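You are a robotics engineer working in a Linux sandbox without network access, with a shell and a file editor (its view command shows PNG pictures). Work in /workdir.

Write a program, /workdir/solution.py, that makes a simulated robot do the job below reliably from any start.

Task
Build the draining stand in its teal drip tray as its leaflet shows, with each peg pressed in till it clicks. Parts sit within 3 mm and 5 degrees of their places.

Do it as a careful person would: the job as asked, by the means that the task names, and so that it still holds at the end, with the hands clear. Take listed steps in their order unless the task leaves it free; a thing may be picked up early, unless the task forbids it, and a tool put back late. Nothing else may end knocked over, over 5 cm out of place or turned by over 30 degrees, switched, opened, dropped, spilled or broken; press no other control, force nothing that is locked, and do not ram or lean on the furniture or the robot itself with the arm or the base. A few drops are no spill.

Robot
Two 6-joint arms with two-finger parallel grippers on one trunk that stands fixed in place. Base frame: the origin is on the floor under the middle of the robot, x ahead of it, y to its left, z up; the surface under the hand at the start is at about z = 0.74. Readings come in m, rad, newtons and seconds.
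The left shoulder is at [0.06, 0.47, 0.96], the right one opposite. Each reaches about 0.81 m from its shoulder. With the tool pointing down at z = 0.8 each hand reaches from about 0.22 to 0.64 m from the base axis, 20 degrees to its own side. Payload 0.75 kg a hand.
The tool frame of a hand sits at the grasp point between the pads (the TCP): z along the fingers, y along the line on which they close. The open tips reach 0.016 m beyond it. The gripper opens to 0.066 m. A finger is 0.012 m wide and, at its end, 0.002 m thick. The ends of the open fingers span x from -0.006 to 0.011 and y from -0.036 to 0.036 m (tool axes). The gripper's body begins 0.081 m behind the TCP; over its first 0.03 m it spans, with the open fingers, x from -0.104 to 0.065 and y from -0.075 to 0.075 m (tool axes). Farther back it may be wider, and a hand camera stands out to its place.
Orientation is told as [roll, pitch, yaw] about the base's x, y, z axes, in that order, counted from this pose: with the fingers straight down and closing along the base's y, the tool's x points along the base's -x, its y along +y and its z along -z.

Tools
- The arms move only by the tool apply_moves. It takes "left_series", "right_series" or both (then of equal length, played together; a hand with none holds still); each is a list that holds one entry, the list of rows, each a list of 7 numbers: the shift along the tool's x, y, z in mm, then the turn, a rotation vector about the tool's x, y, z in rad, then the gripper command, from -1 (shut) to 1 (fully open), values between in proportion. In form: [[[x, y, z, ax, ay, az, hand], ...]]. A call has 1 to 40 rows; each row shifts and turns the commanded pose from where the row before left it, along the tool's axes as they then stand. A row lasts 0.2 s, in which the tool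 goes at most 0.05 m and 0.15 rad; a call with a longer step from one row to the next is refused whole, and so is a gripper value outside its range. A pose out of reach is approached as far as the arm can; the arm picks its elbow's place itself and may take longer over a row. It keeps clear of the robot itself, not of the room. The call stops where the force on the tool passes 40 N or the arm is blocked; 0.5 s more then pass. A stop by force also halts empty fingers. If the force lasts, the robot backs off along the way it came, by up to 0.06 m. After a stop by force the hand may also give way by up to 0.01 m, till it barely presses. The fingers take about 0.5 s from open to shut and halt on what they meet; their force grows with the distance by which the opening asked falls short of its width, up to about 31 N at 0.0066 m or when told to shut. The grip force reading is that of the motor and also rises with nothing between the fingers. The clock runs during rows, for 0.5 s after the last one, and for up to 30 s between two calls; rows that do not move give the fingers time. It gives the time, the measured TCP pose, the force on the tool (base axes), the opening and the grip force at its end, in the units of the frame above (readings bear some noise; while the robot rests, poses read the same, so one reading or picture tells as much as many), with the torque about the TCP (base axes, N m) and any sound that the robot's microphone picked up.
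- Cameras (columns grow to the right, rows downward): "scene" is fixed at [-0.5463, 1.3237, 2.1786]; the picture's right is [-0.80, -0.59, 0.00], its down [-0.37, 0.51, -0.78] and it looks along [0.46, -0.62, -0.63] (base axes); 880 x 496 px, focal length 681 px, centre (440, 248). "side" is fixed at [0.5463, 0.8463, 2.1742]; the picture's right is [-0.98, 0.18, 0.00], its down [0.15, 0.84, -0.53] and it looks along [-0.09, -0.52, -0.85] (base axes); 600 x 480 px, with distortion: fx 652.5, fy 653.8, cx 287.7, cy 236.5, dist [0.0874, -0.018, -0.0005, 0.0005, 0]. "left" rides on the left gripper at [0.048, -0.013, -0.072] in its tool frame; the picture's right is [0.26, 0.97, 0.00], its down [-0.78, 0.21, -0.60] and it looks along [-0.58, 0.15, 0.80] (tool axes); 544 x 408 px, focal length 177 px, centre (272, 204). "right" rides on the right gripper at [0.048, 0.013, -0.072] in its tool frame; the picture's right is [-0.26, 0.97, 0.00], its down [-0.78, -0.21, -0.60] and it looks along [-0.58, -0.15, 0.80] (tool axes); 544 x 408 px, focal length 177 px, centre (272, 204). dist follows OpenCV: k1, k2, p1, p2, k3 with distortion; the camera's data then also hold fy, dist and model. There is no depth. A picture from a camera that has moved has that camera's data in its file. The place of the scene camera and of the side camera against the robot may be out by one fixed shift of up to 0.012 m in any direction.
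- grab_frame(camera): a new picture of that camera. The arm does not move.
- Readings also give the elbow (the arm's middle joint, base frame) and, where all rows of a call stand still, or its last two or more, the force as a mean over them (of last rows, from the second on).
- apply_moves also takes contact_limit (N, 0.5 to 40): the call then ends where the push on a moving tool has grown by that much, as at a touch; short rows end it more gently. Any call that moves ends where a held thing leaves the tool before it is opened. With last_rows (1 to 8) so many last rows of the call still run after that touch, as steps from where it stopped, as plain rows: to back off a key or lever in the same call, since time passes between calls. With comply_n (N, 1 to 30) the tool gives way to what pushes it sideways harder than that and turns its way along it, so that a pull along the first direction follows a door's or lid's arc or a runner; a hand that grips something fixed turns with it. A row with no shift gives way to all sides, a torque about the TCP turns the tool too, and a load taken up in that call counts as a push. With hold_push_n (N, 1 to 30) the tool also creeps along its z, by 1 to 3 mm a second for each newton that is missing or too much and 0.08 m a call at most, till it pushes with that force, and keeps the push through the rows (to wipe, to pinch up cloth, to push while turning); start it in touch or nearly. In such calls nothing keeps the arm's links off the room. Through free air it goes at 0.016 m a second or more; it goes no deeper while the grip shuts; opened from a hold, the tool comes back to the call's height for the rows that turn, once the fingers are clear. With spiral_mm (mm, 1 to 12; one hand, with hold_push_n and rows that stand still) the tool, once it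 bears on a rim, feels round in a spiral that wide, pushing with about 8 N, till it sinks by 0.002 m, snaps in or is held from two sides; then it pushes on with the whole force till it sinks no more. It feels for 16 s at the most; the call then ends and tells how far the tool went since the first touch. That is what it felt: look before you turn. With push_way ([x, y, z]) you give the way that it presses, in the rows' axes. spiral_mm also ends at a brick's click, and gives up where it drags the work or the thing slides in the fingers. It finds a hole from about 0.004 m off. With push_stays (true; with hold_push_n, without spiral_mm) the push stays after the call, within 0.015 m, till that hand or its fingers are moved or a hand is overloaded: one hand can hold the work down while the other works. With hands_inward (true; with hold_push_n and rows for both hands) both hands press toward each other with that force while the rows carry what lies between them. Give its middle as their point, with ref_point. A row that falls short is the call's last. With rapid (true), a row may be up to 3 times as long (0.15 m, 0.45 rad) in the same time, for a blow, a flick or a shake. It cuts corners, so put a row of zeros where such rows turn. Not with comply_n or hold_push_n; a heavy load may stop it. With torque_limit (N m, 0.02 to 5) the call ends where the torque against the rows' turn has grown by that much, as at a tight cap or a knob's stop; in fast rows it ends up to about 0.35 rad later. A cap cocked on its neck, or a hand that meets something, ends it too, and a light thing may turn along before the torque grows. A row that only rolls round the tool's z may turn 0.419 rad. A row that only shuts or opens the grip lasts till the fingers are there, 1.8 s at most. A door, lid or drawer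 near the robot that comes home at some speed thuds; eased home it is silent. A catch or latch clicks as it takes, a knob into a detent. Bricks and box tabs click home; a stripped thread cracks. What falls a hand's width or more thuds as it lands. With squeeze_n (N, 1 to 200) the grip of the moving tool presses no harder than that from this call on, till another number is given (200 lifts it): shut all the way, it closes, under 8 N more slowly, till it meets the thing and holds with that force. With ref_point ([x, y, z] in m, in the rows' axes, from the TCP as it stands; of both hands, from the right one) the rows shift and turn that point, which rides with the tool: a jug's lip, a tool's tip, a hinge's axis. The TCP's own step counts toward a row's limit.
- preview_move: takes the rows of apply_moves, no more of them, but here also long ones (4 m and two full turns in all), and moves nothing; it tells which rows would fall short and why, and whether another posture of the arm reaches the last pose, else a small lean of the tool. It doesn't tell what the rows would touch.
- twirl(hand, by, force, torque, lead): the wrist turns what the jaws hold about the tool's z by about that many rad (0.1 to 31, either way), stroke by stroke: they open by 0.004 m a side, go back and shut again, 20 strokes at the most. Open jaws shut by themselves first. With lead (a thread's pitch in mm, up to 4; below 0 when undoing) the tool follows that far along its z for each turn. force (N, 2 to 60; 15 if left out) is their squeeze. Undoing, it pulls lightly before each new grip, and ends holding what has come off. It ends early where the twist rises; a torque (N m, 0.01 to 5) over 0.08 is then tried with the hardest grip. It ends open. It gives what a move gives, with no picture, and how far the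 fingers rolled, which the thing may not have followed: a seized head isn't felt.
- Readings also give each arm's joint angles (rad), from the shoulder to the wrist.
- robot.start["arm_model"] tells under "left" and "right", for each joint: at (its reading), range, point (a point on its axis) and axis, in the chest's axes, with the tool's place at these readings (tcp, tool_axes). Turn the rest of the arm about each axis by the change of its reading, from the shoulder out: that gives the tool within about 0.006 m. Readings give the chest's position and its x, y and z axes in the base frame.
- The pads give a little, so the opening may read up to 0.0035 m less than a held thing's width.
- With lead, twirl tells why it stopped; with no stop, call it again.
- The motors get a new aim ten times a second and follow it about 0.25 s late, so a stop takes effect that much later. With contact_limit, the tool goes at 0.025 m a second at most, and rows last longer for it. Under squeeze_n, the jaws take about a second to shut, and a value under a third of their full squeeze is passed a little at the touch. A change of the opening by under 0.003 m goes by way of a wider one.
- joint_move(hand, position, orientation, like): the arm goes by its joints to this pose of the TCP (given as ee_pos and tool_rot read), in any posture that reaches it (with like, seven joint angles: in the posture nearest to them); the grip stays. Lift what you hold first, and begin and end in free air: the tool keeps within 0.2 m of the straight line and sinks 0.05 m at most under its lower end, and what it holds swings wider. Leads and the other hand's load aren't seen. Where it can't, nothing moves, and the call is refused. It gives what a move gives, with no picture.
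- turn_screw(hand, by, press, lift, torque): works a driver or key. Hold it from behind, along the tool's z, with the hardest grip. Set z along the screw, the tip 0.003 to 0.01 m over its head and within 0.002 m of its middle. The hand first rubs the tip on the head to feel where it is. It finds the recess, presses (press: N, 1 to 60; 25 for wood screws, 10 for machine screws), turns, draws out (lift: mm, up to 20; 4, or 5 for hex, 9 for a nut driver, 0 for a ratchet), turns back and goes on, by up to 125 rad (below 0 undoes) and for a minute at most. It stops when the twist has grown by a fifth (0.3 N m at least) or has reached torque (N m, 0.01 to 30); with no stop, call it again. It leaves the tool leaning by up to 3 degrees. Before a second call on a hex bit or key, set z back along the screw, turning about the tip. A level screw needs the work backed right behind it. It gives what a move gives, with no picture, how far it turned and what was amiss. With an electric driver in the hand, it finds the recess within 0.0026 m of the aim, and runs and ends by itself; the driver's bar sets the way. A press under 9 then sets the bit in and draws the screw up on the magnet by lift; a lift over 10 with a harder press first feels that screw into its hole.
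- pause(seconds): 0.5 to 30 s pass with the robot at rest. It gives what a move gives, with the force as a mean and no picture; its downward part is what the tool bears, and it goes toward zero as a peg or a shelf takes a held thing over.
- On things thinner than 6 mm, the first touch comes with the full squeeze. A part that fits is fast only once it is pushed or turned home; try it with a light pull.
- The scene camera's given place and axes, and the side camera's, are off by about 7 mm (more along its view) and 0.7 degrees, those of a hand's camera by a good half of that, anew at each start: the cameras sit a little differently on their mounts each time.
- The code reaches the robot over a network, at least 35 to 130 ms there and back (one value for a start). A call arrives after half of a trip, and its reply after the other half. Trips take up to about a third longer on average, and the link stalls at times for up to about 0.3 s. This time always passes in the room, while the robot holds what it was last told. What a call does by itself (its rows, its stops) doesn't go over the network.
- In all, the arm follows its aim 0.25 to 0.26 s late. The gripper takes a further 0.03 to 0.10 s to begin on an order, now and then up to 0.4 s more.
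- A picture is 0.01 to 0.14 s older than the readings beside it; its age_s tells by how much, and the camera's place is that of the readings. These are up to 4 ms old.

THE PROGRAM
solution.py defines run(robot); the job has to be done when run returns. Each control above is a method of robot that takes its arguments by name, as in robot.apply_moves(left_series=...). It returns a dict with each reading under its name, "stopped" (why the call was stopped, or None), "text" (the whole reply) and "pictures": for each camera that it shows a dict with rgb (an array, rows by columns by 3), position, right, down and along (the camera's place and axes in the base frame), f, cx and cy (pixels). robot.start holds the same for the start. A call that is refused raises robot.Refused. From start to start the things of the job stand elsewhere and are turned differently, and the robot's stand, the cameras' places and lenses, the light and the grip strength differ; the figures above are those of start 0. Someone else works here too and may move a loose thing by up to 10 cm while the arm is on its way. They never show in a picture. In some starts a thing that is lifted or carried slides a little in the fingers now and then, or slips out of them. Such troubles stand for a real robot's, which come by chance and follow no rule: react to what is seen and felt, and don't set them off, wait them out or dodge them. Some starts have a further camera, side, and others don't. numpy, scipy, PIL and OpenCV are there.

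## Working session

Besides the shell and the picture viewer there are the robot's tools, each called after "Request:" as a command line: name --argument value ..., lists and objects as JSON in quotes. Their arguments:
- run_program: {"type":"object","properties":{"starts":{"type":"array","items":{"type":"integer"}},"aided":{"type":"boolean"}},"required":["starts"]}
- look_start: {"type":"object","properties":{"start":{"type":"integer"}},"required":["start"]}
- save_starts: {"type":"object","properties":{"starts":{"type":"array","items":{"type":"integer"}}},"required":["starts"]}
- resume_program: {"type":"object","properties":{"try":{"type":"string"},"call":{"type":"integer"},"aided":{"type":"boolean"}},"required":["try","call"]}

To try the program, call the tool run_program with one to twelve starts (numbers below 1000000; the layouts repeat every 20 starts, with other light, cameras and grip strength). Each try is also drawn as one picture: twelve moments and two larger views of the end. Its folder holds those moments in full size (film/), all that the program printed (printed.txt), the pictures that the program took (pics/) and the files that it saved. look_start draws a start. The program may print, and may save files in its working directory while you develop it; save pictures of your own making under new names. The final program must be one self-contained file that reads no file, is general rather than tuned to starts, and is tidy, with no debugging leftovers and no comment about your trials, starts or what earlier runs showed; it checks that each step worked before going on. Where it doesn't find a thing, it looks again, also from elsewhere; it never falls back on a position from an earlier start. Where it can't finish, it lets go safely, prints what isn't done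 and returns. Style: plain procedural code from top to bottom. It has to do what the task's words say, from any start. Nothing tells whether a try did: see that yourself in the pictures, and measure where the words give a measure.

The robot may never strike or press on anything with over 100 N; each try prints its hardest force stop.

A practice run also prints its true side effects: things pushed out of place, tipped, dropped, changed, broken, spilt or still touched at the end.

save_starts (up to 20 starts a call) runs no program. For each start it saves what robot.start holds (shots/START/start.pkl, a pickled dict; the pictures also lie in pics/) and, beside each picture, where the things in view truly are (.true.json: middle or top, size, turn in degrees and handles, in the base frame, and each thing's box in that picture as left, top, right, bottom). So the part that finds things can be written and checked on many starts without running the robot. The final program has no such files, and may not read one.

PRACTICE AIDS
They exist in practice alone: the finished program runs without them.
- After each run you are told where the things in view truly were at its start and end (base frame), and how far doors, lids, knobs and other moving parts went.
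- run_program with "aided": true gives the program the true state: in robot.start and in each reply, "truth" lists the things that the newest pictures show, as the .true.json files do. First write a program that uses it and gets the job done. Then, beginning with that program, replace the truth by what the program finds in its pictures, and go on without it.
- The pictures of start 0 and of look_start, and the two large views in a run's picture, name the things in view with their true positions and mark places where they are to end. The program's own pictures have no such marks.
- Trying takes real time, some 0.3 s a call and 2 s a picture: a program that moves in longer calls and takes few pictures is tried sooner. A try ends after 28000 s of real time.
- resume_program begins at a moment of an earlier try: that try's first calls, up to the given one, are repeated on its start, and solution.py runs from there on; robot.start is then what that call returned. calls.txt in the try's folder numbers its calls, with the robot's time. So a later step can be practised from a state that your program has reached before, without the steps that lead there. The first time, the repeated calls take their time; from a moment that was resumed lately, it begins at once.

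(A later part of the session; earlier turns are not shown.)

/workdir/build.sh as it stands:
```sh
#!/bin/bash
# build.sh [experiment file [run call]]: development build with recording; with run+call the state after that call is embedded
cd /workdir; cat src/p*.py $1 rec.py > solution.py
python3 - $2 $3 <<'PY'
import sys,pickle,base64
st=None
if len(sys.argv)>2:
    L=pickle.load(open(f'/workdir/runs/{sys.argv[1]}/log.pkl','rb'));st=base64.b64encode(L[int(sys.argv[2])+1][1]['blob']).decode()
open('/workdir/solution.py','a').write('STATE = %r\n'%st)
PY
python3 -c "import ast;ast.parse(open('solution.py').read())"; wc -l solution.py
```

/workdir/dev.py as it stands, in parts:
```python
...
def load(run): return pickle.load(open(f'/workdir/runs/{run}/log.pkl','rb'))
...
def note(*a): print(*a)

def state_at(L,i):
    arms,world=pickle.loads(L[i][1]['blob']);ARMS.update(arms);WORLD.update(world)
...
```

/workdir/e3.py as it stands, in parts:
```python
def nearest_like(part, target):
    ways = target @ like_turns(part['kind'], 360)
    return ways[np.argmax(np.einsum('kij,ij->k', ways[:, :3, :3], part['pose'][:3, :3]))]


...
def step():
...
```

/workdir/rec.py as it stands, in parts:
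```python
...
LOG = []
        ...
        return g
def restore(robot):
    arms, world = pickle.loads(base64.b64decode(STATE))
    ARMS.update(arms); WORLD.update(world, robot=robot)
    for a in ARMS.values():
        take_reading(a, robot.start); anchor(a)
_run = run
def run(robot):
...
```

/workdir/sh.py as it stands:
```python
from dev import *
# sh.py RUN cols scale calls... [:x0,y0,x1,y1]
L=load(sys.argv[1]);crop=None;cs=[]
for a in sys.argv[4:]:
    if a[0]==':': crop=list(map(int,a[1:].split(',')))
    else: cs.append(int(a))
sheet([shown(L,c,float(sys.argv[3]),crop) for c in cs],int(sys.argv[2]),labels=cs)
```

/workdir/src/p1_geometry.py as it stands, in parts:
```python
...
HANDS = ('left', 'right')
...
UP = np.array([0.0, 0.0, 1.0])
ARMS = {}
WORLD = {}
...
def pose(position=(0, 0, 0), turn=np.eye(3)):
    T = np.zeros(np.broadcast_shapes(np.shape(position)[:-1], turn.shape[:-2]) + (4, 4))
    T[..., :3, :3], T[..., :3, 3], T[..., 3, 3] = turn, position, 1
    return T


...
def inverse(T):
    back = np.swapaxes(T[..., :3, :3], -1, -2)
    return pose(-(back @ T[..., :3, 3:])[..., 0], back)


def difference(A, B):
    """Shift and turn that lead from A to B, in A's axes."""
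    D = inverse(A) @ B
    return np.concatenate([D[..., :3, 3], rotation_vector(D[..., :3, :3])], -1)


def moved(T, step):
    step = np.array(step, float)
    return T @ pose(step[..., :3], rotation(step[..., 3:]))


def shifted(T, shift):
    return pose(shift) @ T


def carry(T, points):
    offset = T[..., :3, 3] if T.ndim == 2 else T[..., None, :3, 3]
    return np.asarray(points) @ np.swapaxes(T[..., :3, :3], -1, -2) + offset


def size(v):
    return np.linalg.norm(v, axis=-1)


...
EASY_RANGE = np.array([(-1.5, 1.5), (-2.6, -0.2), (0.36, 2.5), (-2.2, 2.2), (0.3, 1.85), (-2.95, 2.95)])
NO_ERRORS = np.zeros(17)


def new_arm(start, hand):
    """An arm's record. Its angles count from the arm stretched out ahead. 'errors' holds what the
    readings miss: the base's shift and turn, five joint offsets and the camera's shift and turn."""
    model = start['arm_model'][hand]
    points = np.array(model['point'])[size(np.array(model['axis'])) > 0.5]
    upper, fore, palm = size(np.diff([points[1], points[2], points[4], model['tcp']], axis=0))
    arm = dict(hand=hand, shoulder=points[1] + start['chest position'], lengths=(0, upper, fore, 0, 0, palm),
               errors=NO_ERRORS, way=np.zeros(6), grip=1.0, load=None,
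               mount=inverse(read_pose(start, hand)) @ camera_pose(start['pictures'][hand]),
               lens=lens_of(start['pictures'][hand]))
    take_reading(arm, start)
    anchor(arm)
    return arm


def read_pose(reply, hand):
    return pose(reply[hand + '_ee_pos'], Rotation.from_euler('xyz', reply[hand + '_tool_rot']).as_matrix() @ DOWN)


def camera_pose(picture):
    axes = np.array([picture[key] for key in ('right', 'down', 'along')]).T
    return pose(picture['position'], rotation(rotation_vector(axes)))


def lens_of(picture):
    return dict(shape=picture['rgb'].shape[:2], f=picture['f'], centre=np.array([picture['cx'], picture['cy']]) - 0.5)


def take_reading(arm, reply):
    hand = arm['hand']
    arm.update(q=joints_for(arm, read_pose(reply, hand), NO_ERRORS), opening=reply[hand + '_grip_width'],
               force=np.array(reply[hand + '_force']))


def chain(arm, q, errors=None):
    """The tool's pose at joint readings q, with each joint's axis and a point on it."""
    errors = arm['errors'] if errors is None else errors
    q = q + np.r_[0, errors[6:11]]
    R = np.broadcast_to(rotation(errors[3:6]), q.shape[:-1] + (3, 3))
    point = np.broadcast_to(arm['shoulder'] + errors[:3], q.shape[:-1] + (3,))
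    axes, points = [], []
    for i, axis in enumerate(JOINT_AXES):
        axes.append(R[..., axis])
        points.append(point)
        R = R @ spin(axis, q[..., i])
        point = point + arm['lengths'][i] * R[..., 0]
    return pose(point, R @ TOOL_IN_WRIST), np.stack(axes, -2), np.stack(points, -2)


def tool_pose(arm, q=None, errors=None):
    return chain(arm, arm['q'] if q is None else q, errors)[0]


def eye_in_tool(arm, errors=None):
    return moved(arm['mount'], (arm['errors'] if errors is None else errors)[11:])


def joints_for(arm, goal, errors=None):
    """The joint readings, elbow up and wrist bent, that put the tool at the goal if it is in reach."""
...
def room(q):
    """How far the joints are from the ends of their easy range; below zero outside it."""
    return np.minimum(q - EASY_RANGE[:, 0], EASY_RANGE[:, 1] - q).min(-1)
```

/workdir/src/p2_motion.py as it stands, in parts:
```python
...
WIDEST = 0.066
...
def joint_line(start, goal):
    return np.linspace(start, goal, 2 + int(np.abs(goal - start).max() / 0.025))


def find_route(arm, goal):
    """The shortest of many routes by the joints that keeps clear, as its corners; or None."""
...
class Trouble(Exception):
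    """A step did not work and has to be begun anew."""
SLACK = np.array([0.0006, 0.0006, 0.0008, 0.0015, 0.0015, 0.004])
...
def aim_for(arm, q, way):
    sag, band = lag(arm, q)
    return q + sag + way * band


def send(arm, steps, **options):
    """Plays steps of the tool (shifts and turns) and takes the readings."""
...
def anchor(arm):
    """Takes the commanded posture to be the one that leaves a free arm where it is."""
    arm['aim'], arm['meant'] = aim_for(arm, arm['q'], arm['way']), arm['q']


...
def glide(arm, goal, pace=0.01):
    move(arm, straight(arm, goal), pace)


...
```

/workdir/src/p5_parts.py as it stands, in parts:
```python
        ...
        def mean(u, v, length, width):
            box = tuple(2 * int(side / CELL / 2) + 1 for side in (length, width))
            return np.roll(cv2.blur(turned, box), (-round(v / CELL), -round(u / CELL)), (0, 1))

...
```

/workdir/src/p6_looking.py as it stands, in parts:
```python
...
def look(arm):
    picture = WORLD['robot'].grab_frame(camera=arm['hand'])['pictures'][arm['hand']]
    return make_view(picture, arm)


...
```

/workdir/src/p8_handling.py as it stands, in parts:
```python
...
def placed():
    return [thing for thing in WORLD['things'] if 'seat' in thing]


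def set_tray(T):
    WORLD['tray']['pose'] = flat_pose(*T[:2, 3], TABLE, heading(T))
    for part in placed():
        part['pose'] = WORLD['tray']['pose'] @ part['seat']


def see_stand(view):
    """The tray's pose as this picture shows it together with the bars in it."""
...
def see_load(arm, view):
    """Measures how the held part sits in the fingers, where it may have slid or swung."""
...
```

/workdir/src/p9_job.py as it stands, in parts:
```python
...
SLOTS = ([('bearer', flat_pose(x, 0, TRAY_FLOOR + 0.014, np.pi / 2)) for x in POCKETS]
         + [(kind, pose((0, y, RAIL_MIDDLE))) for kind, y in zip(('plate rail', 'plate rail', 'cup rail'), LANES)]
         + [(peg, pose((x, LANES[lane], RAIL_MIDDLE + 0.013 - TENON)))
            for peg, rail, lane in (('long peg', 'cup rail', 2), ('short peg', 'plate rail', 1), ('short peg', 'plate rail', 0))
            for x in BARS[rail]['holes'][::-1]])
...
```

```bash
cd /workdir; cat > jm3.py <<'EOF'
from dev import *
np.set_printoptions(formatter={'float':lambda x:'%6.1f'%x})
L=load('015_start0');state_at(L,1);a=ARMS['left'];j0=None
for i in list(range(1,19))+list(range(49,56))+list(range(66,79)):
    r=L[i][2];q=joints_for(a,read_pose(r,'left'),NO_ERRORS);j=np.array(r['left_joint angles'])[[0,1,3,4,5,6]]
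    if j0 is None: j0=j;q0=q;print(j,q*1000)
    print(i,r['time_s'],(j-j0)*1000,(q-q0)*1000,(np.array(r['left_ee_pos'])-L[1][2]['left_ee_pos'])*1000)
p=load('013_start0')[1][2]['pictures']['left'];print({k:v for k,v in p.items() if k!='rgb'})
print(L[0][2].keys()); st=pickle.load(open('shots/0/start.pkl','rb'));print(st['arm_model']['left'])
EOF
python3 jm3.py
```

```text
[   1.0    0.9    1.0    0.1    1.1    2.6] [-985.0 -475.1  778.2  -70.7 1138.3 -2609.1]
1 339.2 [   0.0    0.0    0.0    0.0    0.0    0.0] [   0.0    0.0    0.0    0.0    0.0    0.0] [   0.0    0.0    0.0]
2 339.9 [   0.0    0.0   -2.0    2.0    0.0    0.0] [  -0.0    0.4   -2.2    0.1    1.8   -0.2] [   0.1   -0.2    0.4]
3 340.7 [   0.0    0.0   -2.0    2.0    0.0    0.0] [  -0.1   -1.5    0.7   -0.1   -1.4   -0.1] [   0.1   -0.3    0.7]
4 341.5 [   2.0    0.0   -2.0    2.0    0.0    0.0] [  -0.2   -0.9   -1.5   -0.1    0.2   -0.3] [   0.2   -0.5    1.0]
5 342.2 [   2.0    0.0   -4.0    2.0    0.0    0.0] [  -0.3   -0.8   -2.4   -0.0    0.9   -0.5] [   0.2   -0.6    1.2]
6 343.3 [   2.0   -2.0   -4.0    2.0    0.0    0.0] [  -0.5   -1.7   -2.3    0.4    0.4   -0.9] [   0.3   -0.8    1.7]
7 344.4 [   2.0   -2.0   -4.0    2.0    0.0    0.0] [  -0.2   -1.2   -5.8    0.5    3.3   -0.9] [   0.6   -1.0    2.4]
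8 345.4 [   2.0   -2.0   -4.0    2.0    0.0    0.0] [  -0.7   -3.3   -2.8    1.3   -0.3   -1.7] [   0.6   -1.2    2.8]
9 347.6 [   2.0   -4.0   -6.0    2.0    0.0    0.0] [  -0.9   -4.9   -2.7   -0.5   -0.1   -2.2] [   0.3   -1.6    3.7]
10 349.8 [   2.0   -4.0   -6.0    2.0    0.0    0.0] [  -0.4   -5.2   -4.0   -1.3    0.7   -0.5] [   0.6   -1.7    4.3]
11 351.9 [   2.0   -5.0   -7.0    2.0    0.0    0.0] [  -1.1   -5.2   -6.8    0.8    2.5   -2.2] [   0.8   -2.1    5.1]
12 357.5 [   2.0   -7.0   -7.0    2.0    0.0    0.0] [  -1.5   -8.4   -6.1   -0.5    1.0   -1.3] [   0.7   -2.8    6.8]
13 358.9 [   2.0   -7.0   -9.0    2.0  -14.0    0.0] [  -1.2   -6.8   -9.9    0.3  -11.1   -0.8] [   2.8   -5.3    7.4]
14 359.9 [   2.0   -7.0   -9.0    2.0  -14.0    0.0] [  -0.9   -7.2   -8.8   -0.9  -13.5    0.1] [   2.9   -5.5    7.4]
15 360.9 [   2.0   -7.0  -11.0    2.0  -14.0    0.0] [  -1.0   -6.8   -9.5   -0.9  -13.2   -0.1] [   2.9   -5.6    7.4]
16 362.3 [   2.0   -7.0  -11.0    0.0    0.0    0.0] [  -1.8   -7.9   -8.1    1.4   -0.7   -2.5] [   1.3   -3.4    7.2]
17 363.3 [   2.0   -7.0  -11.0    0.0    0.0    0.0] [  -1.6   -8.0   -8.7    1.4   -0.0   -2.4] [   1.4   -3.4    7.4]
18 364.3 [   2.0   -7.0  -11.0    0.0    0.0    0.0] [  -1.7   -7.8   -9.7    1.4    0.8   -2.6] [   1.4   -3.5    7.6]
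49 407.4 [   6.0   -5.0  -13.0   -2.0  -12.0    2.0] [  -4.2   -7.1  -10.5    3.5  -11.8   -4.1] [   2.0   -6.2    7.8]
50 408.5 [   6.0   -5.0  -13.0   -2.0  -14.0    2.0] [  -4.4   -6.2  -11.9    3.6  -11.3   -4.4] [   2.0   -6.4    7.7]
51 409.4 [   6.0   -5.0  -13.0   -2.0  -14.0    2.0] [  -4.3   -7.5   -9.2    3.4  -15.0   -4.2] [   2.1   -6.5    7.7]
52 412.6 [   6.0   -5.0  -14.0   -2.0    0.0    2.0] [  -4.0   -7.9  -10.0    2.3   -1.6   -3.3] [   0.7   -4.6    7.8]
53 413.7 [   6.0   -5.0  -14.0   -2.0    0.0    2.0] [  -3.9   -7.9  -10.6    2.3   -0.9   -3.2] [   0.8   -4.6    8.0]
54 414.6 [   6.0   -5.0  -14.0   -2.0    0.0    2.0] [  -3.9   -8.2  -10.8    2.3   -0.5   -3.2] [   0.8   -4.6    8.2]
55 417.8 [   6.0   -5.0  -14.0   -2.0  -12.0    2.0] [  -4.1   -6.8  -13.7    3.5  -11.2   -4.3] [   2.4   -6.8    8.6]
66 435.4 [   6.0   -7.0  -13.0   -2.0   -4.0    4.0] [  -4.0   -7.0  -12.7    2.7   -1.2   -3.6] [   1.1   -5.0    8.1]
67 436.4 [   6.0   -7.0  -13.0   -2.0   -4.0    4.0] [  -4.0   -7.1  -12.8    2.7   -0.9   -3.6] [   1.1   -5.0    8.2]
68 437.4 [   6.0   -7.0  -13.0   -2.0   -4.0    4.0] [  -3.8   -6.4  -14.6    2.7    0.1   -3.4] [   1.3   -5.1    8.3]
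69 438.3 [   6.0   -7.0  -13.0   -2.0   -4.0    4.0] [  -4.3   -6.2  -15.2    2.8    0.6   -4.0] [   1.1   -5.3    8.4]
70 439.3 [   6.0   -7.0  -13.0   -2.0   -4.0    4.0] [  -4.7   -8.5  -11.3    3.6   -3.9   -4.7] [   1.1   -5.4    8.6]
71 440.3 [   6.0   -7.0  -13.0   -2.0   -5.0    4.0] [  -4.7   -7.6  -13.3    3.7   -2.7   -4.8] [   1.2   -5.6    8.7]
72 441.2 [   6.0   -7.0  -13.0   -2.0   -5.0    4.0] [  -4.6   -7.5  -13.9    3.6   -2.2   -4.7] [   1.3   -5.6    8.8]
73 442.2 [   6.0   -7.0  -13.0   -2.0   -7.0    4.0] [  -4.6   -8.6  -12.0    2.9   -6.1   -4.4] [   1.4   -6.0    9.0]
74 443.2 [   6.0   -7.0  -13.0   -2.0  -11.0    4.0] [  -4.6   -7.4  -14.7    3.8   -7.3   -4.9] [   2.0   -6.6    9.2]
75 444.1 [   6.0   -7.0  -13.0   -2.0  -11.0    4.0] [  -4.6   -7.4  -14.7    3.8   -7.3   -4.9] [   2.0   -6.6    9.2]
76 445.1 [   6.0   -7.0  -14.0   -2.0  -12.0    4.0] [  -4.4   -8.1  -13.2    3.5  -10.3   -4.7] [   2.2   -6.8    9.2]
77 446.1 [   6.0   -7.0  -14.0   -2.0  -12.0    4.0] [  -4.1   -8.6  -12.1    2.4  -12.7   -3.9] [   2.3   -7.0    9.2]
78 447.0 [   6.0   -7.0  -14.0   -2.0  -14.0    4.0] [  -4.6   -9.0  -10.6    3.4  -14.4   -4.7] [   2.2   -7.0    9.0]
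{'position': array([   0.4,    0.0,    0.9]), 'right': array([  -0.3,    0.9,    0.0]), 'down': array([   0.8,    0.3,    0.6]), 'along': array([   0.6,    0.2,   -0.8]), 'f': 176.9, 'cx': 272.0, 'cy': 204.0, 'age_s': 0.046}
dict_keys(['stopped', 'text', 'time_s', 'left_ee_pos', 'left_tool_rot', 'left_force', 'left_ft_torque', 'left_grip_width', 'left_grasp_force', 'left_joint angles', 'left_elbow', 'right_ee_pos', 'right_tool_rot', 'right_force', 'right_ft_torque', 'right_grip_width', 'right_grasp_force', 'right_joint angles', 'right_elbow', "left joints allow a turn about the tool's z of", 'chest position', 'chest axes', 'pictures', 'arm_model'])
{'at': [0.96953, 0.58626, 0.0, 0.9807, 0.0, 1.5989, 0.96395], 'range': [[-3.05433, 3.05433], [-1.81514, 1.22173], [0.0, 0.0], [0.03491, 3.10669], [-3.05433, 3.05433], [-1.8326, 2.19911], [-3.05433, 3.05433]], 'point': [[0.06, 0.47, -0.0481], [0.06, 0.47, 0.0], [0.06, 0.47, 0.0], [0.182, 0.2922, 0.2169], [0.2951, 0.1273, 0.2177], [0.3517, 0.0448, 0.2181], [0.3502, 0.0469, 0.1134]], 'axis': [[0.0, 0.0, -1.0], [0.8246, 0.5657, 0.0], [0.0, 0.0, 0.0], [0.8246, 0.5657, 0.0], [-0.5657, 0.8246, -0.0038], [0.8246, 0.5657, 0.0], [0.0137, -0.02, 0.9997]], 'slides': [False, False, False, False, False, False, False], 'tcp': [0.349, 0.0488, 0.0184], 'tool_axes': [[-0.9999, 0.0046, 0.013], [0.0048, 0.9998, 0.02], [-0.0129, 0.02, -0.9997]]}
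```

```bash
cd /workdir; cat > e5.py <<'EOF'


def run(robot):
    restore(robot)
    for p in placed(): p['seat'] = SLOTS[p['slot']][1] @ pose(turn=(inverse(SLOTS[p['slot']][1]) @ p['seat'])[:3, :3].round())
    set_tray(WORLD['tray']['pose'])
    arm = ARMS['left']; part = arm['load']; seat = SLOTS[2][1]
    rng = np.random.default_rng(0)
    for k in range(8):
        view = look(arm); see_load(arm, view)
        target = nearest_like(part, see_stand(view) @ seat)
        off = rng.uniform(-1, 1, 3) * (0.002, 0.002, 0.01) * (k > 1)
        T = moved(target, (off[0], off[1], 0, 0, 0, off[2]))
        d = lambda: difference(target, tool_pose(arm) @ arm['hold']) * 1000
        for rise in (0.026, 0.0165):
            glide(arm, shifted(T, rise * UP) @ inverse(arm['hold']))
        note('TRIAL', d())
        for j in range(3):
            t0 = LOG[-1][2]['time_s']
            r = send(arm, np.zeros((2, 6)), hold_push_n=8, spiral_mm=4, push_way=(-tool_pose(arm)[2, :3]).tolist())
            note('  ->', d(), r['time_s'] - t0)
            if d()[2] < 1.5: break
        q = arm['q']
        robot.joint_move(hand='left', position=r['left_ee_pos'], orientation=r['left_tool_rot'], like=r['left_joint angles'])
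        arm['aim'] = arm['meant'] = q
        glide(arm, shifted(tool_pose(arm), 0.035 * UP))
EOF
./build.sh e5.py 013_start0 71
```

```text
1496 solution.py
```

Request:
resume_program --try "013_start0" --call 168

```text
start 0: the program ran to its end; ended at 778 s after 64 calls; force stops 0; side effects: drain rail0 is still touched; picture: runs/016_start0/film.png
truly, at the start (base frame, m): drip tray middle [0.436, -0.051, 0.747], turned -86.0 degrees; cross bearer middle [0.56, 0.228, 0.762], turned -18.0 degrees; cross bearer middle [0.534, 0.152, 0.762], turned 177.0 degrees; plate rail middle [0.46, 0.355, 0.761], turned 0.0 degrees; plate rail middle [0.516, 0.453, 0.753], turned 7.0 degrees; cup rail middle [0.46, 0.305, 0.761], turned 0.0 degrees; short peg middle [0.358, -0.33, 0.793], turned -97.0 degrees; short peg middle [0.352, -0.375, 0.793], turned -97.0 degrees; short peg middle [0.405, -0.335, 0.793], turned -97.0 degrees; short peg middle [0.4, -0.381, 0.793], turned -97.0 degrees; short peg middle [0.453, -0.341, 0.793], turned -97.0 degrees; short peg middle [0.448, -0.386, 0.793], turned -97.0 degrees; short peg middle [0.501, -0.346, 0.793], turned -97.0 degrees; short peg middle [0.495, -0.392, 0.793], turned -97.0 degrees; long peg middle [0.548, -0.352, 0.818], turned -97.0 degrees; long peg middle [0.543, -0.398, 0.818], turned -97.0 degrees
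truly, at the end (base frame, m): drip tray middle [0.431, -0.046, 0.747], turned -89.0 degrees; cross bearer middle [0.429, 0.059, 0.759], turned 1.0 degrees; cross bearer middle [0.432, -0.151, 0.759], turned 1.0 degrees; plate rail middle [0.369, -0.048, 0.81], turned 91.0 degrees; plate rail middle [0.516, 0.453, 0.753], turned 7.0 degrees; cup rail middle [0.46, 0.305, 0.761], turned 0.0 degrees; short peg middle [0.358, -0.33, 0.793], turned -97.0 degrees; short peg middle [0.352, -0.375, 0.793], turned -97.0 degrees; short peg middle [0.405, -0.335, 0.793], turned -97.0 degrees; short peg middle [0.4, -0.381, 0.793], turned -97.0 degrees; short peg middle [0.453, -0.341, 0.793], turned -97.0 degrees; short peg middle [0.448, -0.386, 0.793], turned -97.0 degrees; short peg middle [0.501, -0.346, 0.793], turned -97.0 degrees; short peg middle [0.495, -0.392, 0.793], turned -97.0 degrees; long peg middle [0.548, -0.352, 0.818], turned -97.0 degrees; long peg middle [0.543, -0.398, 0.818], turned -97.0 degrees
nd 0.86 56 [  1.1  -2.2  -0.3  -1.3   0.1 -65. ]
[27] TRIAL [  3.9   2.   16.1   6.3  -2.7 -10.9]
[28] apply_moves stopped: stopped in row 2 (left hand): it sank and bears again, or is held from two sides; the commanded pose is now the measured one | ["left joints allow a turn about the tool's z of: [5.411, -0.698]", 'the left tool went since the first touch: [0.0016, -0.004, -0.0049]', 'stopped in row 2 (left hand): it sank and bears again, or is held from two sides; the commanded pose is now the measured one']
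[28]   -> [-0.3 -1.2  6.8 11.3 18.3  5.7] 11.2
[29]   -> [  2.1   0.1   7.  -23.9  68.3  29.1] 17.6
[30]   -> [  3.1   1.1   5.6 -13.6  61.   11.7] 16.7
[33] load [0.88, 0.63, 0.71, 0.51, 0.9, 0.9, 0.82] 118 [  0.8  -0.1   2.3  -6.8 -56.3 -15.5]
[33] stand 0.88 64 [ 1.8 -1.1 -0.3 -0.3  1.6  2.7]
[35] TRIAL [ 1.7 -1.5 16.8 -1.2  0.2 -1.4]
[36]   -> [  3.1  -0.6   7.4 -25.8  36.8  34.9] 18.0
[37]   -> [  1.9   0.4   6.2 -12.7  28.9  17. ] 16.7
[38]   -> [  1.8   0.9   4.8 -18.5  35.7  13.2] 16.8
[41] load [0.86, 0.66, 0.8, 0.53, 0.83, 0.83, 0.82] 127 [  0.2   0.2   2.7  -3.7 -30.2 -11.9]
[41] stand 0.89 64 [ 0.2 -0.7 -0.5 -0.1  1.1  3.3]
[43] TRIAL [-1.1  0.2 17.4 -2.   3.4  3.6]
[44]   -> [ -2.2  -0.7   6.7 -30.2  44.3   0.2] 17.7
[45]   -> [ -4.6  -2.2   4.5 -11.5  14.2  13.4] 16.8
[46]   -> [ -4.3  -1.6   3.5 -20.2  21.3  58.8] 17.0
[49] load [0.71, 0.6, 0.41, 0.5, 0.69, 0.8, 0.73] 117 [  0.9   0.2   4.3  -0.2 -14.1 -17.5]
[49] stand 0.9 58 [ 0.4 -0.1 -0.4 -0.1  0.9  2.7]
[51] TRIAL [-0.9 -1.5 16.7  1.1  0.1 -8. ]
[52] apply_moves stopped: stopped in row 2 (left hand): it sank and bears again, or is held from two sides; the commanded pose is now the measured one | ["left joints allow a turn about the tool's z of: [5.236, -0.698]", 'the left tool went since the first touch: [-0.0022, 0.006, -0.0051]', 'stopped in row 2 (left hand): it sank and bears again, or is held from two sides; the commanded pose is now the measured one']
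[52]   -> [  3.1  -0.2   7.9 -12.   38.6  -9.7] 6.0
[53]   -> [  2.7  -1.7   6.3 -29.6  68.5 -13.8] 17.5
[54]   -> [ 12.1  -1.8   4.1 -41.1  73.7  -1.6] 14.0
[57] load [0.45, 0.63, 0.37, 0.3, 0.42, 0.71, 0.59] 112 [  0.6  -0.4   2.4   7.4 -66.    7.2]
[57] stand 0.82 70 [ 2.   0.6 -0.1  0.2  0.6  0.8]
[59] TRIAL [-0.6 -0.7 15.9  1.1  2.1  3.2]
[60]   -> [ -2.1  -1.9   4.2  -1.6  11.3 -11.6] 17.8
[61]   -> [  6.9  -0.9   4.3 -32.2  41.8  20.8] 14.5
[62]   -> [  8.1  -1.2   1.9  -4.4  24.2 -12.2] 16.8
cpu 3 calls 66 pictures 8
```

```bash
cd /workdir; grep -v -e 'load \[' -e '] stand' runs/016_start0/printed.txt | cut -c1-330 | head -50
```

```text
[3] TRIAL [-1.   1.  18.   5.9  0.3 -0.2]
[4]   -> [ -3.    0.2   7.4 -18.3  42.1 -19.7] 18.1
[5]   -> [  0.1   1.2   2.9 -15.5  23.1 -24.4] 16.8
[6]   -> [  1.1   1.5  -1.8 -12.1   1.1 -41.3] 16.9
[11] TRIAL [-1.3  0.5 17.5  6.9  2.6  2.6]
[12]   -> [-3.  -0.6  8.  -3.8 37.6  4.6] 18.3
[13]   -> [-1.3 -0.7  7.6 -6.8 37.6  2.1] 16.8
[14]   -> [ -1.9  -0.6   6.5  -5.   32.5 -11.2] 16.8
[19] TRIAL [ 0.3  1.  17.7  0.7  0.8  0.4]
[20]   -> [-0.4 -0.6  8.  -6.2 30.6 -4.9] 17.8
[21]   -> [  5.9   0.9   1.8  -6.8   8.3 -53.1] 16.8
[22]   -> [   9.6    0.    -0.3   -0.7    5.1 -112.3] 16.7
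[27] TRIAL [  3.9   2.   16.1   6.3  -2.7 -10.9]
[28] apply_moves stopped: stopped in row 2 (left hand): it sank and bears again, or is held from two sides; the commanded pose is now the measured one | ["left joints allow a turn about the tool's z of: [5.411, -0.698]", 'the left tool went since the first touch: [0.0016, -0.004, -0.0049]', 'stopped in row 2 (left hand): it sank
[28]   -> [-0.3 -1.2  6.8 11.3 18.3  5.7] 11.2
[29]   -> [  2.1   0.1   7.  -23.9  68.3  29.1] 17.6
[30]   -> [  3.1   1.1   5.6 -13.6  61.   11.7] 16.7
[35] TRIAL [ 1.7 -1.5 16.8 -1.2  0.2 -1.4]
[36]   -> [  3.1  -0.6   7.4 -25.8  36.8  34.9] 18.0
[37]   -> [  1.9   0.4   6.2 -12.7  28.9  17. ] 16.7
[38]   -> [  1.8   0.9   4.8 -18.5  35.7  13.2] 16.8
[43] TRIAL [-1.1  0.2 17.4 -2.   3.4  3.6]
[44]   -> [ -2.2  -0.7   6.7 -30.2  44.3   0.2] 17.7
[45]   -> [ -4.6  -2.2   4.5 -11.5  14.2  13.4] 16.8
[46]   -> [ -4.3  -1.6   3.5 -20.2  21.3  58.8] 17.0
[51] TRIAL [-0.9 -1.5 16.7  1.1  0.1 -8. ]
[52] apply_moves stopped: stopped in row 2 (left hand): it sank and bears again, or is held from two sides; the commanded pose is now the measured one | ["left joints allow a turn about the tool's z of: [5.236, -0.698]", 'the left tool went since the first touch: [-0.0022, 0.006, -0.0051]', 'stopped in row 2 (left hand): it sank
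[52]   -> [  3.1  -0.2   7.9 -12.   38.6  -9.7] 6.0
[53]   -> [  2.7  -1.7   6.3 -29.6  68.5 -13.8] 17.5
[54]   -> [ 12.1  -1.8   4.1 -41.1  73.7  -1.6] 14.0
[59] TRIAL [-0.6 -0.7 15.9  1.1  2.1  3.2]
[60]   -> [ -2.1  -1.9   4.2  -1.6  11.3 -11.6] 17.8
[61]   -> [  6.9  -0.9   4.3 -32.2  41.8  20.8] 14.5
[62]   -> [  8.1  -1.2   1.9  -4.4  24.2 -12.2] 16.8
cpu 3 calls 66 pictures 8
```

```bash
cd /workdir; cat > t16.py <<'EOF'
from dev import *
L=load('014_start0');X=[];Y=[];last=None
for i in range(2,len(L)-1):
    n,k,r=L[i]
    if n!='apply_moves': continue
    state_at(L,i);a=ARMS['left'];q0=a['q'];take_reading(a,r);T,ax,pv=chain(a,a['q'],NO_ERRORS)
    J=np.c_[np.cross(ax,T[:3,3]-pv),ax];tau=J@np.r_[r['left_force'],r['left_ft_torque']]
    if i%4==0 and last is not None:
        X.append(a['aim']-a['q']-(aim_for(a,last[0],last[2])-last[0]));Y.append(tau-last[1])
        if i<30: print(X[-1]*1000,Y[-1],r['left_force'],r['left_ft_torque'])
    last=(a['q'],tau,a['way'])
X=np.array(X);Y=np.array(Y)
print('K',np.array([(X[:,j]@Y[:,j])/(X[:,j]@X[:,j]) for j in range(6)]),'corr',np.array([np.corrcoef(X[:,j],Y[:,j])[0,1] for j in range(6)]))
L=load('015_start0');state_at(L,1);a=ARMS['left']
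for i in range(1,13):
    r=L[i][2];q=joints_for(a,read_pose(r,'left'),NO_ERRORS);T,ax,pv=chain(a,q,NO_ERRORS)
    print((np.array(r['left_elbow'])-pv[2])*1000,(np.array(r['left_elbow'])-L[1][2]['left_elbow'])*1000,r['left_force'],r['left_ft_torque'])
print(load('013_start0')[1][2]['pictures']['left']['right'].tolist())
EOF
python3 t16.py
```

```text
[-0.25  1.4   9.08  1.07 -5.41  2.05] [-0.62 -2.49 -0.99 -0.15  0.21  0.03] [-2.4, 2.4, 5.3] [0.2, 0.11, 0.03]
[-0.56  8.46 12.65  4.02 -9.6   0.14] [-0.08 -3.91 -1.56 -0.11  0.32 -0.01] [-1.6, 1.8, 9.5] [0.21, 0.08, 0.04]
[ 5.92 20.41 25.44  2.13 -7.18  5.43] [-0.15 -7.7  -6.17 -0.46 -2.2  -0.04] [-1.6, 0.4, 13.2] [0.08, 0.29, -0.02]
[  0.28  12.73   6.54   0.92 -10.72   1.39] [-0.07 -4.12 -1.2  -0.11  0.81  0.04] [-2.3, 4.1, 10.5] [0.2, 0.21, -0.02]
[ 0.76  8.61  3.05  3.11 -6.4   0.24] [-0.36 -2.2   0.91 -0.29  1.74 -0.1 ] [-5.2, 6.1, 9.3] [0.14, 0.13, 0.13]
[ -5.41  13.69   5.66  11.27 -10.5   -9.  ] [ 0.6  -4.95 -1.76 -0.04  0.59  0.07] [-0.7, 2.7, 13.3] [0.2, 0.35, -0.02]
[  0.04  25.02   6.67   0.2  -16.97   1.3 ] [ 0.69 -6.1  -1.13  0.11  1.66  0.  ] [-5.9, 10.3, 15.5] [0.0, 0.06, -0.01]
K [-119.07 -302.92 -200.39  -17.6   -63.91  -10.98] corr [-0.51 -0.7  -0.43 -0.18 -0.5  -0.54]
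[-0.96 -0.07  0.9 ] [0. 0. 0.] [1.2, -0.5, -5.9] [0.0, -0.07, -0.08]
[-0.98 -0.01  1.01] [0. 0. 0.] [-0.1, -0.8, -4.1] [0.03, -0.11, -0.11]
[-0.81 -0.22  0.49] [0. 0. 0.] [1.3, -0.6, -5.4] [-0.02, -0.09, -0.09]
[-0.85 -0.15  0.65] [0. 0. 0.] [-0.4, -1.3, -5.0] [-0.03, -0.1, -0.07]
[1.07 0.28 0.67] [1.9 0.4 0. ] [1.4, -1.3, -4.8] [0.0, -0.06, -0.07]
[-0.22 -0.4  -1.56] [ 0.5 -0.2 -2. ] [0.7, -1.0, -3.8] [-0.05, -0.09, -0.05]
[-0.32 -0.37 -1.42] [ 0.5 -0.2 -2. ] [1.5, -1.3, -5.2] [0.02, -0.12, -0.05]
[-0.05 -0.55 -2.  ] [ 0.5 -0.2 -2. ] [1.8, -1.5, -4.9] [-0.01, -0.08, -0.07]
[ 0.13 -0.7  -2.42] [ 0.5 -0.2 -2. ] [2.5, -2.6, -4.5] [-0.03, -0.06, -0.06]
[ 0.03 -0.83 -2.52] [ 0.5 -0.2 -2. ] [2.2, -1.8, -3.6] [0.0, -0.08, -0.05]
[ 0.99 -1.21  3.09] [ 1.3 -0.7  3.6] [2.3, -2.7, -2.8] [-0.01, -0.06, -0.08]
[1.84 0.27 1.32] [1.8 1.1 2.7] [1.9, -3.1, -3.9] [0.04, -0.02, -0.07]
[-0.3387, 0.9406, 0.0235]
```

```bash
cd /workdir; cat > t16.py <<'EOF'
from dev import *
for run in ['011_start0','010_start31','010_start24']:
  L=load(run);st=L[0][2]
  for h in HANDS:
    a=new_arm(st,h);m=st['arm_model'][h];k=[0,1,3,4,5,6]
    qm=joints_for(a,pose(np.array(m['tcp'])+st['chest position'],np.array(m['tool_axes']).T),NO_ERRORS)
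    sg=np.sign((np.array(m['axis'])[k]*chain(a,qm)[1]).sum(1));off=qm-sg*np.array(m['at'])[k]
    D=np.array([joints_for(a,read_pose(r,h),NO_ERRORS)-sg*np.array(r[h+'_joint angles'])[k]-off for n,kk,r in L if n=='apply_moves' and h+'_series' in kk])
    print(run,h,sg,off*1000,'mean',D.mean(0)*1000,'sd',D.std(0)*1000)
EOF
python3 t16.py
```

```text
011_start0 left [-1.  1.  1. -1.  1. -1.] [   -0.17 -1374.93  -195.78     0.67    -0.56    -1.03] mean [ 0.52  0.09 -0.43 -0.52  0.58 -0.04] sd [0.64 0.79 1.16 1.02 1.14 0.73]
011_start0 right [1. 1. 1. 1. 1. 1.] [    0.02 -1375.33  -195.24    -0.18    -1.02     0.82] mean [ 0.16 -0.02 -0.58 -0.3   1.18  0.58] sd [0.77 0.84 1.13 1.85 1.33 1.94]
010_start31 left [-1.  1.  1. -1.  1. -1.] [   -0.1  -1374.8   -195.97     0.8     -0.31    -0.88] mean [ 0.48  0.13  0.33 -0.95 -0.17 -0.1 ] sd [0.76 0.91 1.11 1.2  1.33 1.26]
010_start31 right [1. 1. 1. 1. 1. 1.] [    0.21 -1374.94  -195.75    -0.45    -0.73     0.87] mean [-0.23  0.77 -0.31  0.08  0.18  0.19] sd [0.62 0.98 1.3  1.33 1.02 1.19]
010_start24 left [-1.  1.  1. -1.  1. -1.] [   -0.16 -1375.47  -194.67     0.66    -1.      -0.68] mean [ 0.08  0.21 -1.34 -0.5   0.71  0.04] sd [0.7  0.78 1.29 1.38 1.15 1.21]
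010_start24 right [1. 1. 1. 1. 1. 1.] [    0.04 -1375.22  -195.49    -0.39    -0.77     0.99] mean [ 0.05  0.47 -0.91  0.22  0.9   0.42] sd [0.87 0.84 1.07 1.22 1.22 1.57]
```

```bash
cd /workdir
python3 - <<'EOF'
p='src/p1_geometry.py';s=open(p).read()
a=s.index("def new_arm");b=s.index("def read_pose")
s=s[:a]+'''def new_arm(start, hand):
    """An arm's record. Its angles count from the arm stretched out ahead. 'errors' holds what the
    readings miss: the base's shift and turn, five joint offsets and the camera's shift and turn."""
    model, picture = start['arm_model'][hand], start['pictures'][hand]
    live = size(np.array(model['axis'])) > 0.5
    points = np.array(model['point'])[live]
    upper, fore, palm = size(np.diff([points[1], points[2], points[4], model['tcp']], axis=0))
    arm = dict(hand=hand, shoulder=points[1] + start['chest position'], lengths=(0, upper, fore, 0, 0, palm),
               errors=NO_ERRORS, grip=1.0, load=None, live=live, lens=lens_of(picture),
               mount=inverse(read_pose(start, hand)) @ camera_pose(picture),
               band=np.array(DEAD_BAND), doubt=np.tile(np.diag([0.005, 0.002]) ** 2, (6, 1, 1)))
    q = joints_for(arm, pose(np.add(model['tcp'], start['chest position']), np.array(model['tool_axes']).T))
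    arm['signs'] = np.sign((np.array(model['axis'])[live] * chain(arm, q)[1]).sum(1))
    arm['zeros'] = q - arm['signs'] * np.array(model['at'])[live]
    take_reading(arm, start)
    arm['aim'] = arm['q'] + lag(arm, arm['q'])[0]
    return arm


'''+s[b:]
a=s.index("def take_reading");b=s.index("def chain")
s=s[:a]+'''def take_reading(arm, reply):
    """The joints' angles from the tool's pose, steadied by the coarser angles that are read directly."""
    hand = arm['hand']
    q = joints_for(arm, read_pose(reply, hand), NO_ERRORS)
    counted = arm['signs'] * np.array(reply[hand + '_joint angles'])[arm['live']] + arm['zeros']
    weighted = jacobian(arm, q) * np.repeat([12.0, 2.0], 3)[:, None]
    q = q + np.linalg.solve(weighted.T @ weighted + np.eye(6), np.clip(counted - q, -0.01, 0.01))
    arm.update(q=q, opening=reply[hand + '_grip_width'], force=np.array(reply[hand + '_force']))


'''+s[b:]
s=s.replace('''def eye_in_tool''','''def jacobian(arm, q, point=(0, 0, 0)):
    """How each joint shifts a point of the tool and turns the tool, in the base's axes."""
    tool, axes, pivots = chain(arm, q)
    return np.c_[np.cross(axes, carry(tool, point) - pivots), axes].T


def eye_in_tool''')
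s=s.replace("NO_ERRORS = np.zeros(17)\n","NO_ERRORS = np.zeros(17)\nDEAD_BAND = (0.005, 0.0016, 0.0075, 0.003, 0.004, 0.006)\nSTIFFNESS = np.array([43, 265, 227, 10.4, 37, 10.4])\n")
open(p,'w').write(s)
p='src/p2_motion.py';s=open(p).read()
a=s.index("SLACK = ")
s=s[:a]+'''SLACK = np.array([0.0004, 0.0004, 0.0005, 0.0007, 0.0007, 0.001])


def lag(arm, q):
    """The joints' sag under the arm's weight, and the half width of their friction's dead band."""
    _, upper, fore, _, _, palm = arm['lengths']
    tool = tool_pose(arm, q)
    upper, fore = upper * np.cos(q[..., 1]), fore * np.cos(q[..., 1] + q[..., 2])
    palm = palm * (tool[..., 0, 2] * np.cos(q[..., 0]) + tool[..., 1, 2] * np.sin(q[..., 0]))
    sag, band = np.zeros(q.shape), np.zeros(q.shape) + arm['band']
    sag[..., 1], sag[..., 2] = -0.055 * upper - 0.028 * fore - 0.020 * palm, -0.035 * fore
    band[..., 1] += 0.03 * (upper + 0.6 * fore + 0.3 * palm)
    return sag, band


def send(arm, steps, **options):
    """Plays steps of the tool (shifts and turns) and takes the readings."""
    rows = np.c_[np.asarray(steps) * (1000, 1000, 1000, 1, 1, 1), np.full(len(steps), arm['grip'])]
    reply = WORLD['robot'].apply_moves(**{arm['hand'] + '_series': [rows.tolist()]}, **options)
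    for each in ARMS.values():
        take_reading(each, reply)
        if each['load']:
            each['load']['pose'] = tool_pose(each) @ each['hold']
    return reply


def play(arm, aims, **options):
    """Sends the motors through a series of aims, one to a row."""
    poses = tool_pose(arm, np.vstack([arm['aim'], aims]), NO_ERRORS)
    steps = difference(poses[:-1], poses[1:])
    parts = np.ceil(np.maximum(size(steps[:, :3]) / 0.049, size(steps[:, 3:]) / 0.149) + 1e-9).astype(int)
    steps = np.repeat(steps / parts[:, None], parts, axis=0)
    arm['aim'] = aims[-1].copy()
    for first in range(0, len(steps), 40):
        reply = send(arm, steps[first:first + 40], **options)
        if reply['stopped']:
            arm['aim'] = arm['q'].copy()
            arm['doubt'][:, 0, 0] += 0.005 ** 2
            raise Trouble('the %s arm was stopped: %s' % (arm['hand'], reply['stopped']))
    return reply


def follow(arm, path, pace):
    """Leads the arm along a path of postures with its aim ahead by the dead band, and ends with the aim in the
    band's middle, where the joints do not creep. pace is the longest step. Tells which way each joint went last."""
    steps = difference(tool_pose(arm, path[:-1]), tool_pose(arm, path[1:]))
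    gone = np.r_[0, np.cumsum(np.maximum(size(steps[:, :3]), 0.3 * size(steps[:, 3:])) + 1e-9)]
    count = 2 + int(np.ceil(gone[-1] / pace))
    ease = np.cumsum(np.minimum(np.minimum(np.arange(count) + 1, count - np.arange(count)), 3))
    shares = np.r_[0, ease / ease[-1], 1, 1, 1]
    stations = np.array([np.interp(shares * gone[-1], gone, joint) for joint in path.T]).T
    ways, turned_at = [np.zeros(6)], path[0]
    for i, station in enumerate(stations[:-1]):
        ahead = stations[min(i + 2, count)] - turned_at
        ways.append(np.where(np.abs(ahead) > SLACK, np.sign(ahead), ways[-1]))
        turned_at = np.where((station - turned_at) * ways[-1] > 0, station, turned_at)
    sag, band = lag(arm, stations)
    play(arm, stations + sag + band * (ways[1:] + ways[:1]))
    return ways[-1]


def move(arm, path, pace):
    """Follows a path through free air, and learns each joint's sag and dead band from how far it missed."""
    ways = follow(arm, path, pace)
    far = np.abs(path - path[0]).max()
    note('jm', (path[-1] - path[0]) * 1000, ways.astype(int), (path[-1] - arm['q']) * 1000, arm['band'] * 1000) if WORLD.get('jm') else 0
    for joint in np.flatnonzero(ways):
        doubt = arm['doubt'][joint] + np.diag([0.0004 + min(0.02 * far, 0.01), 0.0001 + min(0.002 * far, 0.0007)]) ** 2
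        effect = np.array([1, ways[joint]])
        gain = doubt @ effect / (effect @ doubt @ effect + (0.0005 + min(0.004 * far, 0.002)) ** 2)
        sag, band = gain * (path[-1, joint] - arm['q'][joint])
        arm['aim'][joint] -= sag
        arm['band'][joint] += band
        arm['doubt'][joint] = doubt - np.outer(gain, effect @ doubt)


def travel(arm, goal):
    route = find_route(arm, goal)
    if route is None:
        raise Trouble('the %s arm has no clear route' % arm['hand'])
    for corner in route[1:]:
        move(arm, joint_line(arm['q'], corner), 0.03 if arm['load'] else 0.04)


def straight(arm, goal):
    """The postures on the tool's straight way to the goal."""
    start = tool_pose(arm)
    way = difference(start, goal)
    path = joints_for(arm, moved(start, np.linspace(0, 1, 2 + int(size(way) / 0.012))[:, None] * way))
    if room(path).min() < min(-0.1, room(path[0]) - 0.02) or np.abs(np.diff(path, axis=0)).max() > 0.3:
        raise Trouble('the way is beyond the %s arm' % arm['hand'])
    return path


def glide(arm, goal, pace=0.008):
    move(arm, straight(arm, goal), pace)


def set_grip(arm, opening, **options):
    arm['grip'] = float(np.clip(2 * opening / WIDEST - 1, -1, 1))
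    return send(arm, np.zeros((4, 6)), **options)
'''
open(p,'w').write(s)
p='rec.py';s=open(p).read()
s=s.replace("""        take_reading(a, robot.start); anchor(a)
""","""        if 'band' not in a:
            n = new_arm(dict(robot.start, pictures={h: dict(rgb=np.zeros((2, 2, 3)), f=1, cx=1, cy=1, position=[0, 0, 0], right=[1, 0, 0], down=[0, 1, 0], along=[0, 0, 1]) for h in HANDS}, **ARM_MODEL), a['hand'])
            for k in ('band', 'doubt', 'signs', 'zeros', 'live'): a[k] = n[k]
        take_reading(a, robot.start)
""").replace("def restore","ARM_MODEL = {}\ndef restore")
open(p,'w').write(s)
EOF
cat > e5.py <<'EOF'


def run(robot):
    restore(robot)
    np.set_printoptions(formatter={'float': lambda x: '%5.1f' % x})
    arm = ARMS['left']; part = arm['load']; seat = SLOTS[2][1]
    rng = np.random.default_rng(0)
    WORLD['jm'] = 1
    base = shifted(part['pose'], 0.02 * UP)
    for k in range(4):
        T = base
        for rise in (0.03, 0.012, 0.005, 0.002, 0.002, -0.002):
            if rise >= 0.002: T = moved(T, np.r_[rng.normal(0, 0.0007, 2), 0, 0, 0, rng.normal(0, 0.003)])
            goal = shifted(T, rise * UP)
            glide(arm, goal @ inverse(arm['hold']), 0.008 if rise > 0.01 else 0.002)
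            note('MISS', rise * 1000, difference(goal, part['pose']) * 1000)
EOF
./build.sh e5.py 013_start0 71
```

```text
1502 solution.py
```

Request:
resume_program --try "013_start0" --call 168

```text
start 0: the program ran to its end; ended at 396 s after 24 calls; force stops 0; side effects: drain rail0 is still touched; picture: runs/017_start0/film.png
truly, at the start (base frame, m): drip tray middle [0.436, -0.051, 0.747], turned -86.0 degrees; cross bearer middle [0.56, 0.228, 0.762], turned -18.0 degrees; cross bearer middle [0.534, 0.152, 0.762], turned 177.0 degrees; plate rail middle [0.46, 0.355, 0.761], turned 0.0 degrees; plate rail middle [0.516, 0.453, 0.753], turned 7.0 degrees; cup rail middle [0.46, 0.305, 0.761], turned 0.0 degrees; short peg middle [0.358, -0.33, 0.793], turned -97.0 degrees; short peg middle [0.352, -0.375, 0.793], turned -97.0 degrees; short peg middle [0.405, -0.335, 0.793], turned -97.0 degrees; short peg middle [0.4, -0.381, 0.793], turned -97.0 degrees; short peg middle [0.453, -0.341, 0.793], turned -97.0 degrees; short peg middle [0.448, -0.386, 0.793], turned -97.0 degrees; short peg middle [0.501, -0.346, 0.793], turned -97.0 degrees; short peg middle [0.495, -0.392, 0.793], turned -97.0 degrees; long peg middle [0.548, -0.352, 0.818], turned -97.0 degrees; long peg middle [0.543, -0.398, 0.818], turned -97.0 degrees
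truly, at the end (base frame, m): drip tray middle [0.436, -0.051, 0.747], turned -86.0 degrees; cross bearer middle [0.428, 0.054, 0.759], turned 4.0 degrees; cross bearer middle [0.444, -0.155, 0.759], turned 4.0 degrees; plate rail middle [0.37, -0.052, 0.794], turned 95.0 degrees; plate rail middle [0.516, 0.453, 0.753], turned 7.0 degrees; cup rail middle [0.46, 0.305, 0.761], turned 0.0 degrees; short peg middle [0.358, -0.33, 0.793], turned -97.0 degrees; short peg middle [0.352, -0.375, 0.793], turned -97.0 degrees; short peg middle [0.405, -0.335, 0.793], turned -97.0 degrees; short peg middle [0.4, -0.381, 0.793], turned -97.0 degrees; short peg middle [0.453, -0.341, 0.793], turned -97.0 degrees; short peg middle [0.448, -0.386, 0.793], turned -97.0 degrees; short peg middle [0.501, -0.346, 0.793], turned -97.0 degrees; short peg middle [0.495, -0.392, 0.793], turned -97.0 degrees; long peg middle [0.548, -0.352, 0.818], turned -97.0 degrees; long peg middle [0.543, -0.398, 0.818], turned -97.0 degrees
  0  1 -1 -1  0] [  2.8   1.5  -2.2  -3.7   8.2   1.1] [  4.2   1.9   2.9   1.2   6.9   4.8]
[12] MISS -2.0 [ -1.5   0.2   0.6  -6.7   4.8  -2.2]
[13] jm [  0.7 -32.4 -47.0  -0.6  86.6  -8.5] [ 1 -1 -1  0  1 -1] [ -2.9   1.5  -5.0   0.8  -6.8  -1.3] [  3.7   1.9   2.6   1.7   6.7   4.8]
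[13] MISS 30.0 [  3.0  -0.1  -1.2   5.6  -8.5   1.2]
[14] jm [ -2.7  20.2  20.8  -0.4 -51.3   1.1] [-1  1  1  0 -1  1] [  1.0   1.4   9.1   1.6  -1.5  -1.3] [  3.6   1.7   2.8   1.7   6.2   4.8]
[14] MISS 12.0 [ -2.6  -0.4   4.0  -3.3   8.6  -2.0]
[15] jm [  0.6  12.1  12.7   1.6 -15.9  -3.2] [ 1  1  1  1 -1 -1] [  0.6  -1.2   1.5  -0.8  -4.4   2.8] [  3.5   1.9   3.6   1.7   6.4   4.7]
[15] MISS 5.0 [  0.5   0.5  -0.5   1.9  -3.9   1.6]
[16] jm [  2.5   0.0   9.5  -0.7 -13.8   0.7] [ 1  0  1  0 -1  0] [  0.5   0.5  -7.3   1.8  14.0  -4.1] [  3.6   1.8   3.7   1.6   6.6   4.2]
[16] MISS 2.0 [ -1.0   0.2  -1.4  -3.0   6.8  -3.1]
[17] jm [  0.4  -4.5   2.4   1.8   9.2  -4.7] [ 1 -1  1  1  1 -1] [  0.0   3.6  -1.4   2.0   0.6   0.0] [  3.6   1.8   3.5   1.6   6.1   4.2]
[17] MISS 2.0 [ -0.4   0.2   1.8   0.3   3.3   0.6]
[18] jm [  0.1   9.0   2.0   1.7  -8.2   0.7] [ 0  1  1  1 -1  0] [  0.4  -1.1   2.2   0.9  -1.2   0.7] [  3.6   0.8   3.4   1.7   6.3   4.2]
[18] MISS -2.0 [ -0.4   0.2   0.0   0.9   0.3   0.5]
[19] jm [ -3.2 -37.7 -37.7   3.4  75.1  -6.2] [-1 -1 -1  1  1 -1] [  1.7  -5.7   2.8   1.8 -10.3  -2.1] [  3.6   0.6   3.5   1.7   6.5   4.2]
[19] MISS 30.0 [  1.1   2.4  -3.0   7.7 -10.6  -4.1]
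[20] jm [  1.4   8.0  38.3   0.6 -59.5   0.1] [ 1  1  1  0 -1  0] [  1.4  -1.7   5.0  -4.1   6.6   3.2] [  3.5   0.9   3.2   1.8   6.0   4.2]
[20] MISS 12.0 [ -2.2  -1.2   0.9  -7.7   6.8   1.1]
[21] jm [  0.6  10.4   5.9  -4.0  -6.5   1.2] [ 1  1  1 -1 -1  1] [ -2.8   8.1  -3.3   1.8  -7.2  -3.6] [  3.6   0.7   3.7   1.8   5.5   4.2]
[21] MISS 5.0 [  1.7  -0.5   3.4   2.2  -1.3  -0.7]
[22] jm [ -4.1  14.9  -6.1   2.2 -11.4  -6.1] [-1  1 -1  1 -1 -1] [ -1.6  -2.9   1.5  -0.2  -2.0  -3.0] [  3.5   1.1   3.5   1.4   5.9   3.4]
[22] MISS 2.0 [  0.8  -0.6  -1.4   1.0  -3.2  -1.6]
[23] jm [  0.4  -2.8   1.3  -0.9  -1.7   1.1] [ 0 -1  1 -1 -1  1] [  0.3  -1.6   3.5   0.1   9.1   1.5] [  3.8   1.0   3.2   1.4   5.9   4.0]
[23] MISS 2.0 [ -2.4  -1.2   0.7  -5.1   9.6   1.9]
[24] jm [  0.3   3.8   6.9  -0.2   0.3   2.2] [0 1 1 0 0 1] [  0.3  -4.4  -0.1  -1.7  -7.0  -0.7] [  3.8   1.5   3.9   1.4   5.6   4.2]
[24] MISS -2.0 [  2.0   1.0  -3.1   4.1 -10.8  -1.9]
cpu 0 calls 26 pictures 0
```

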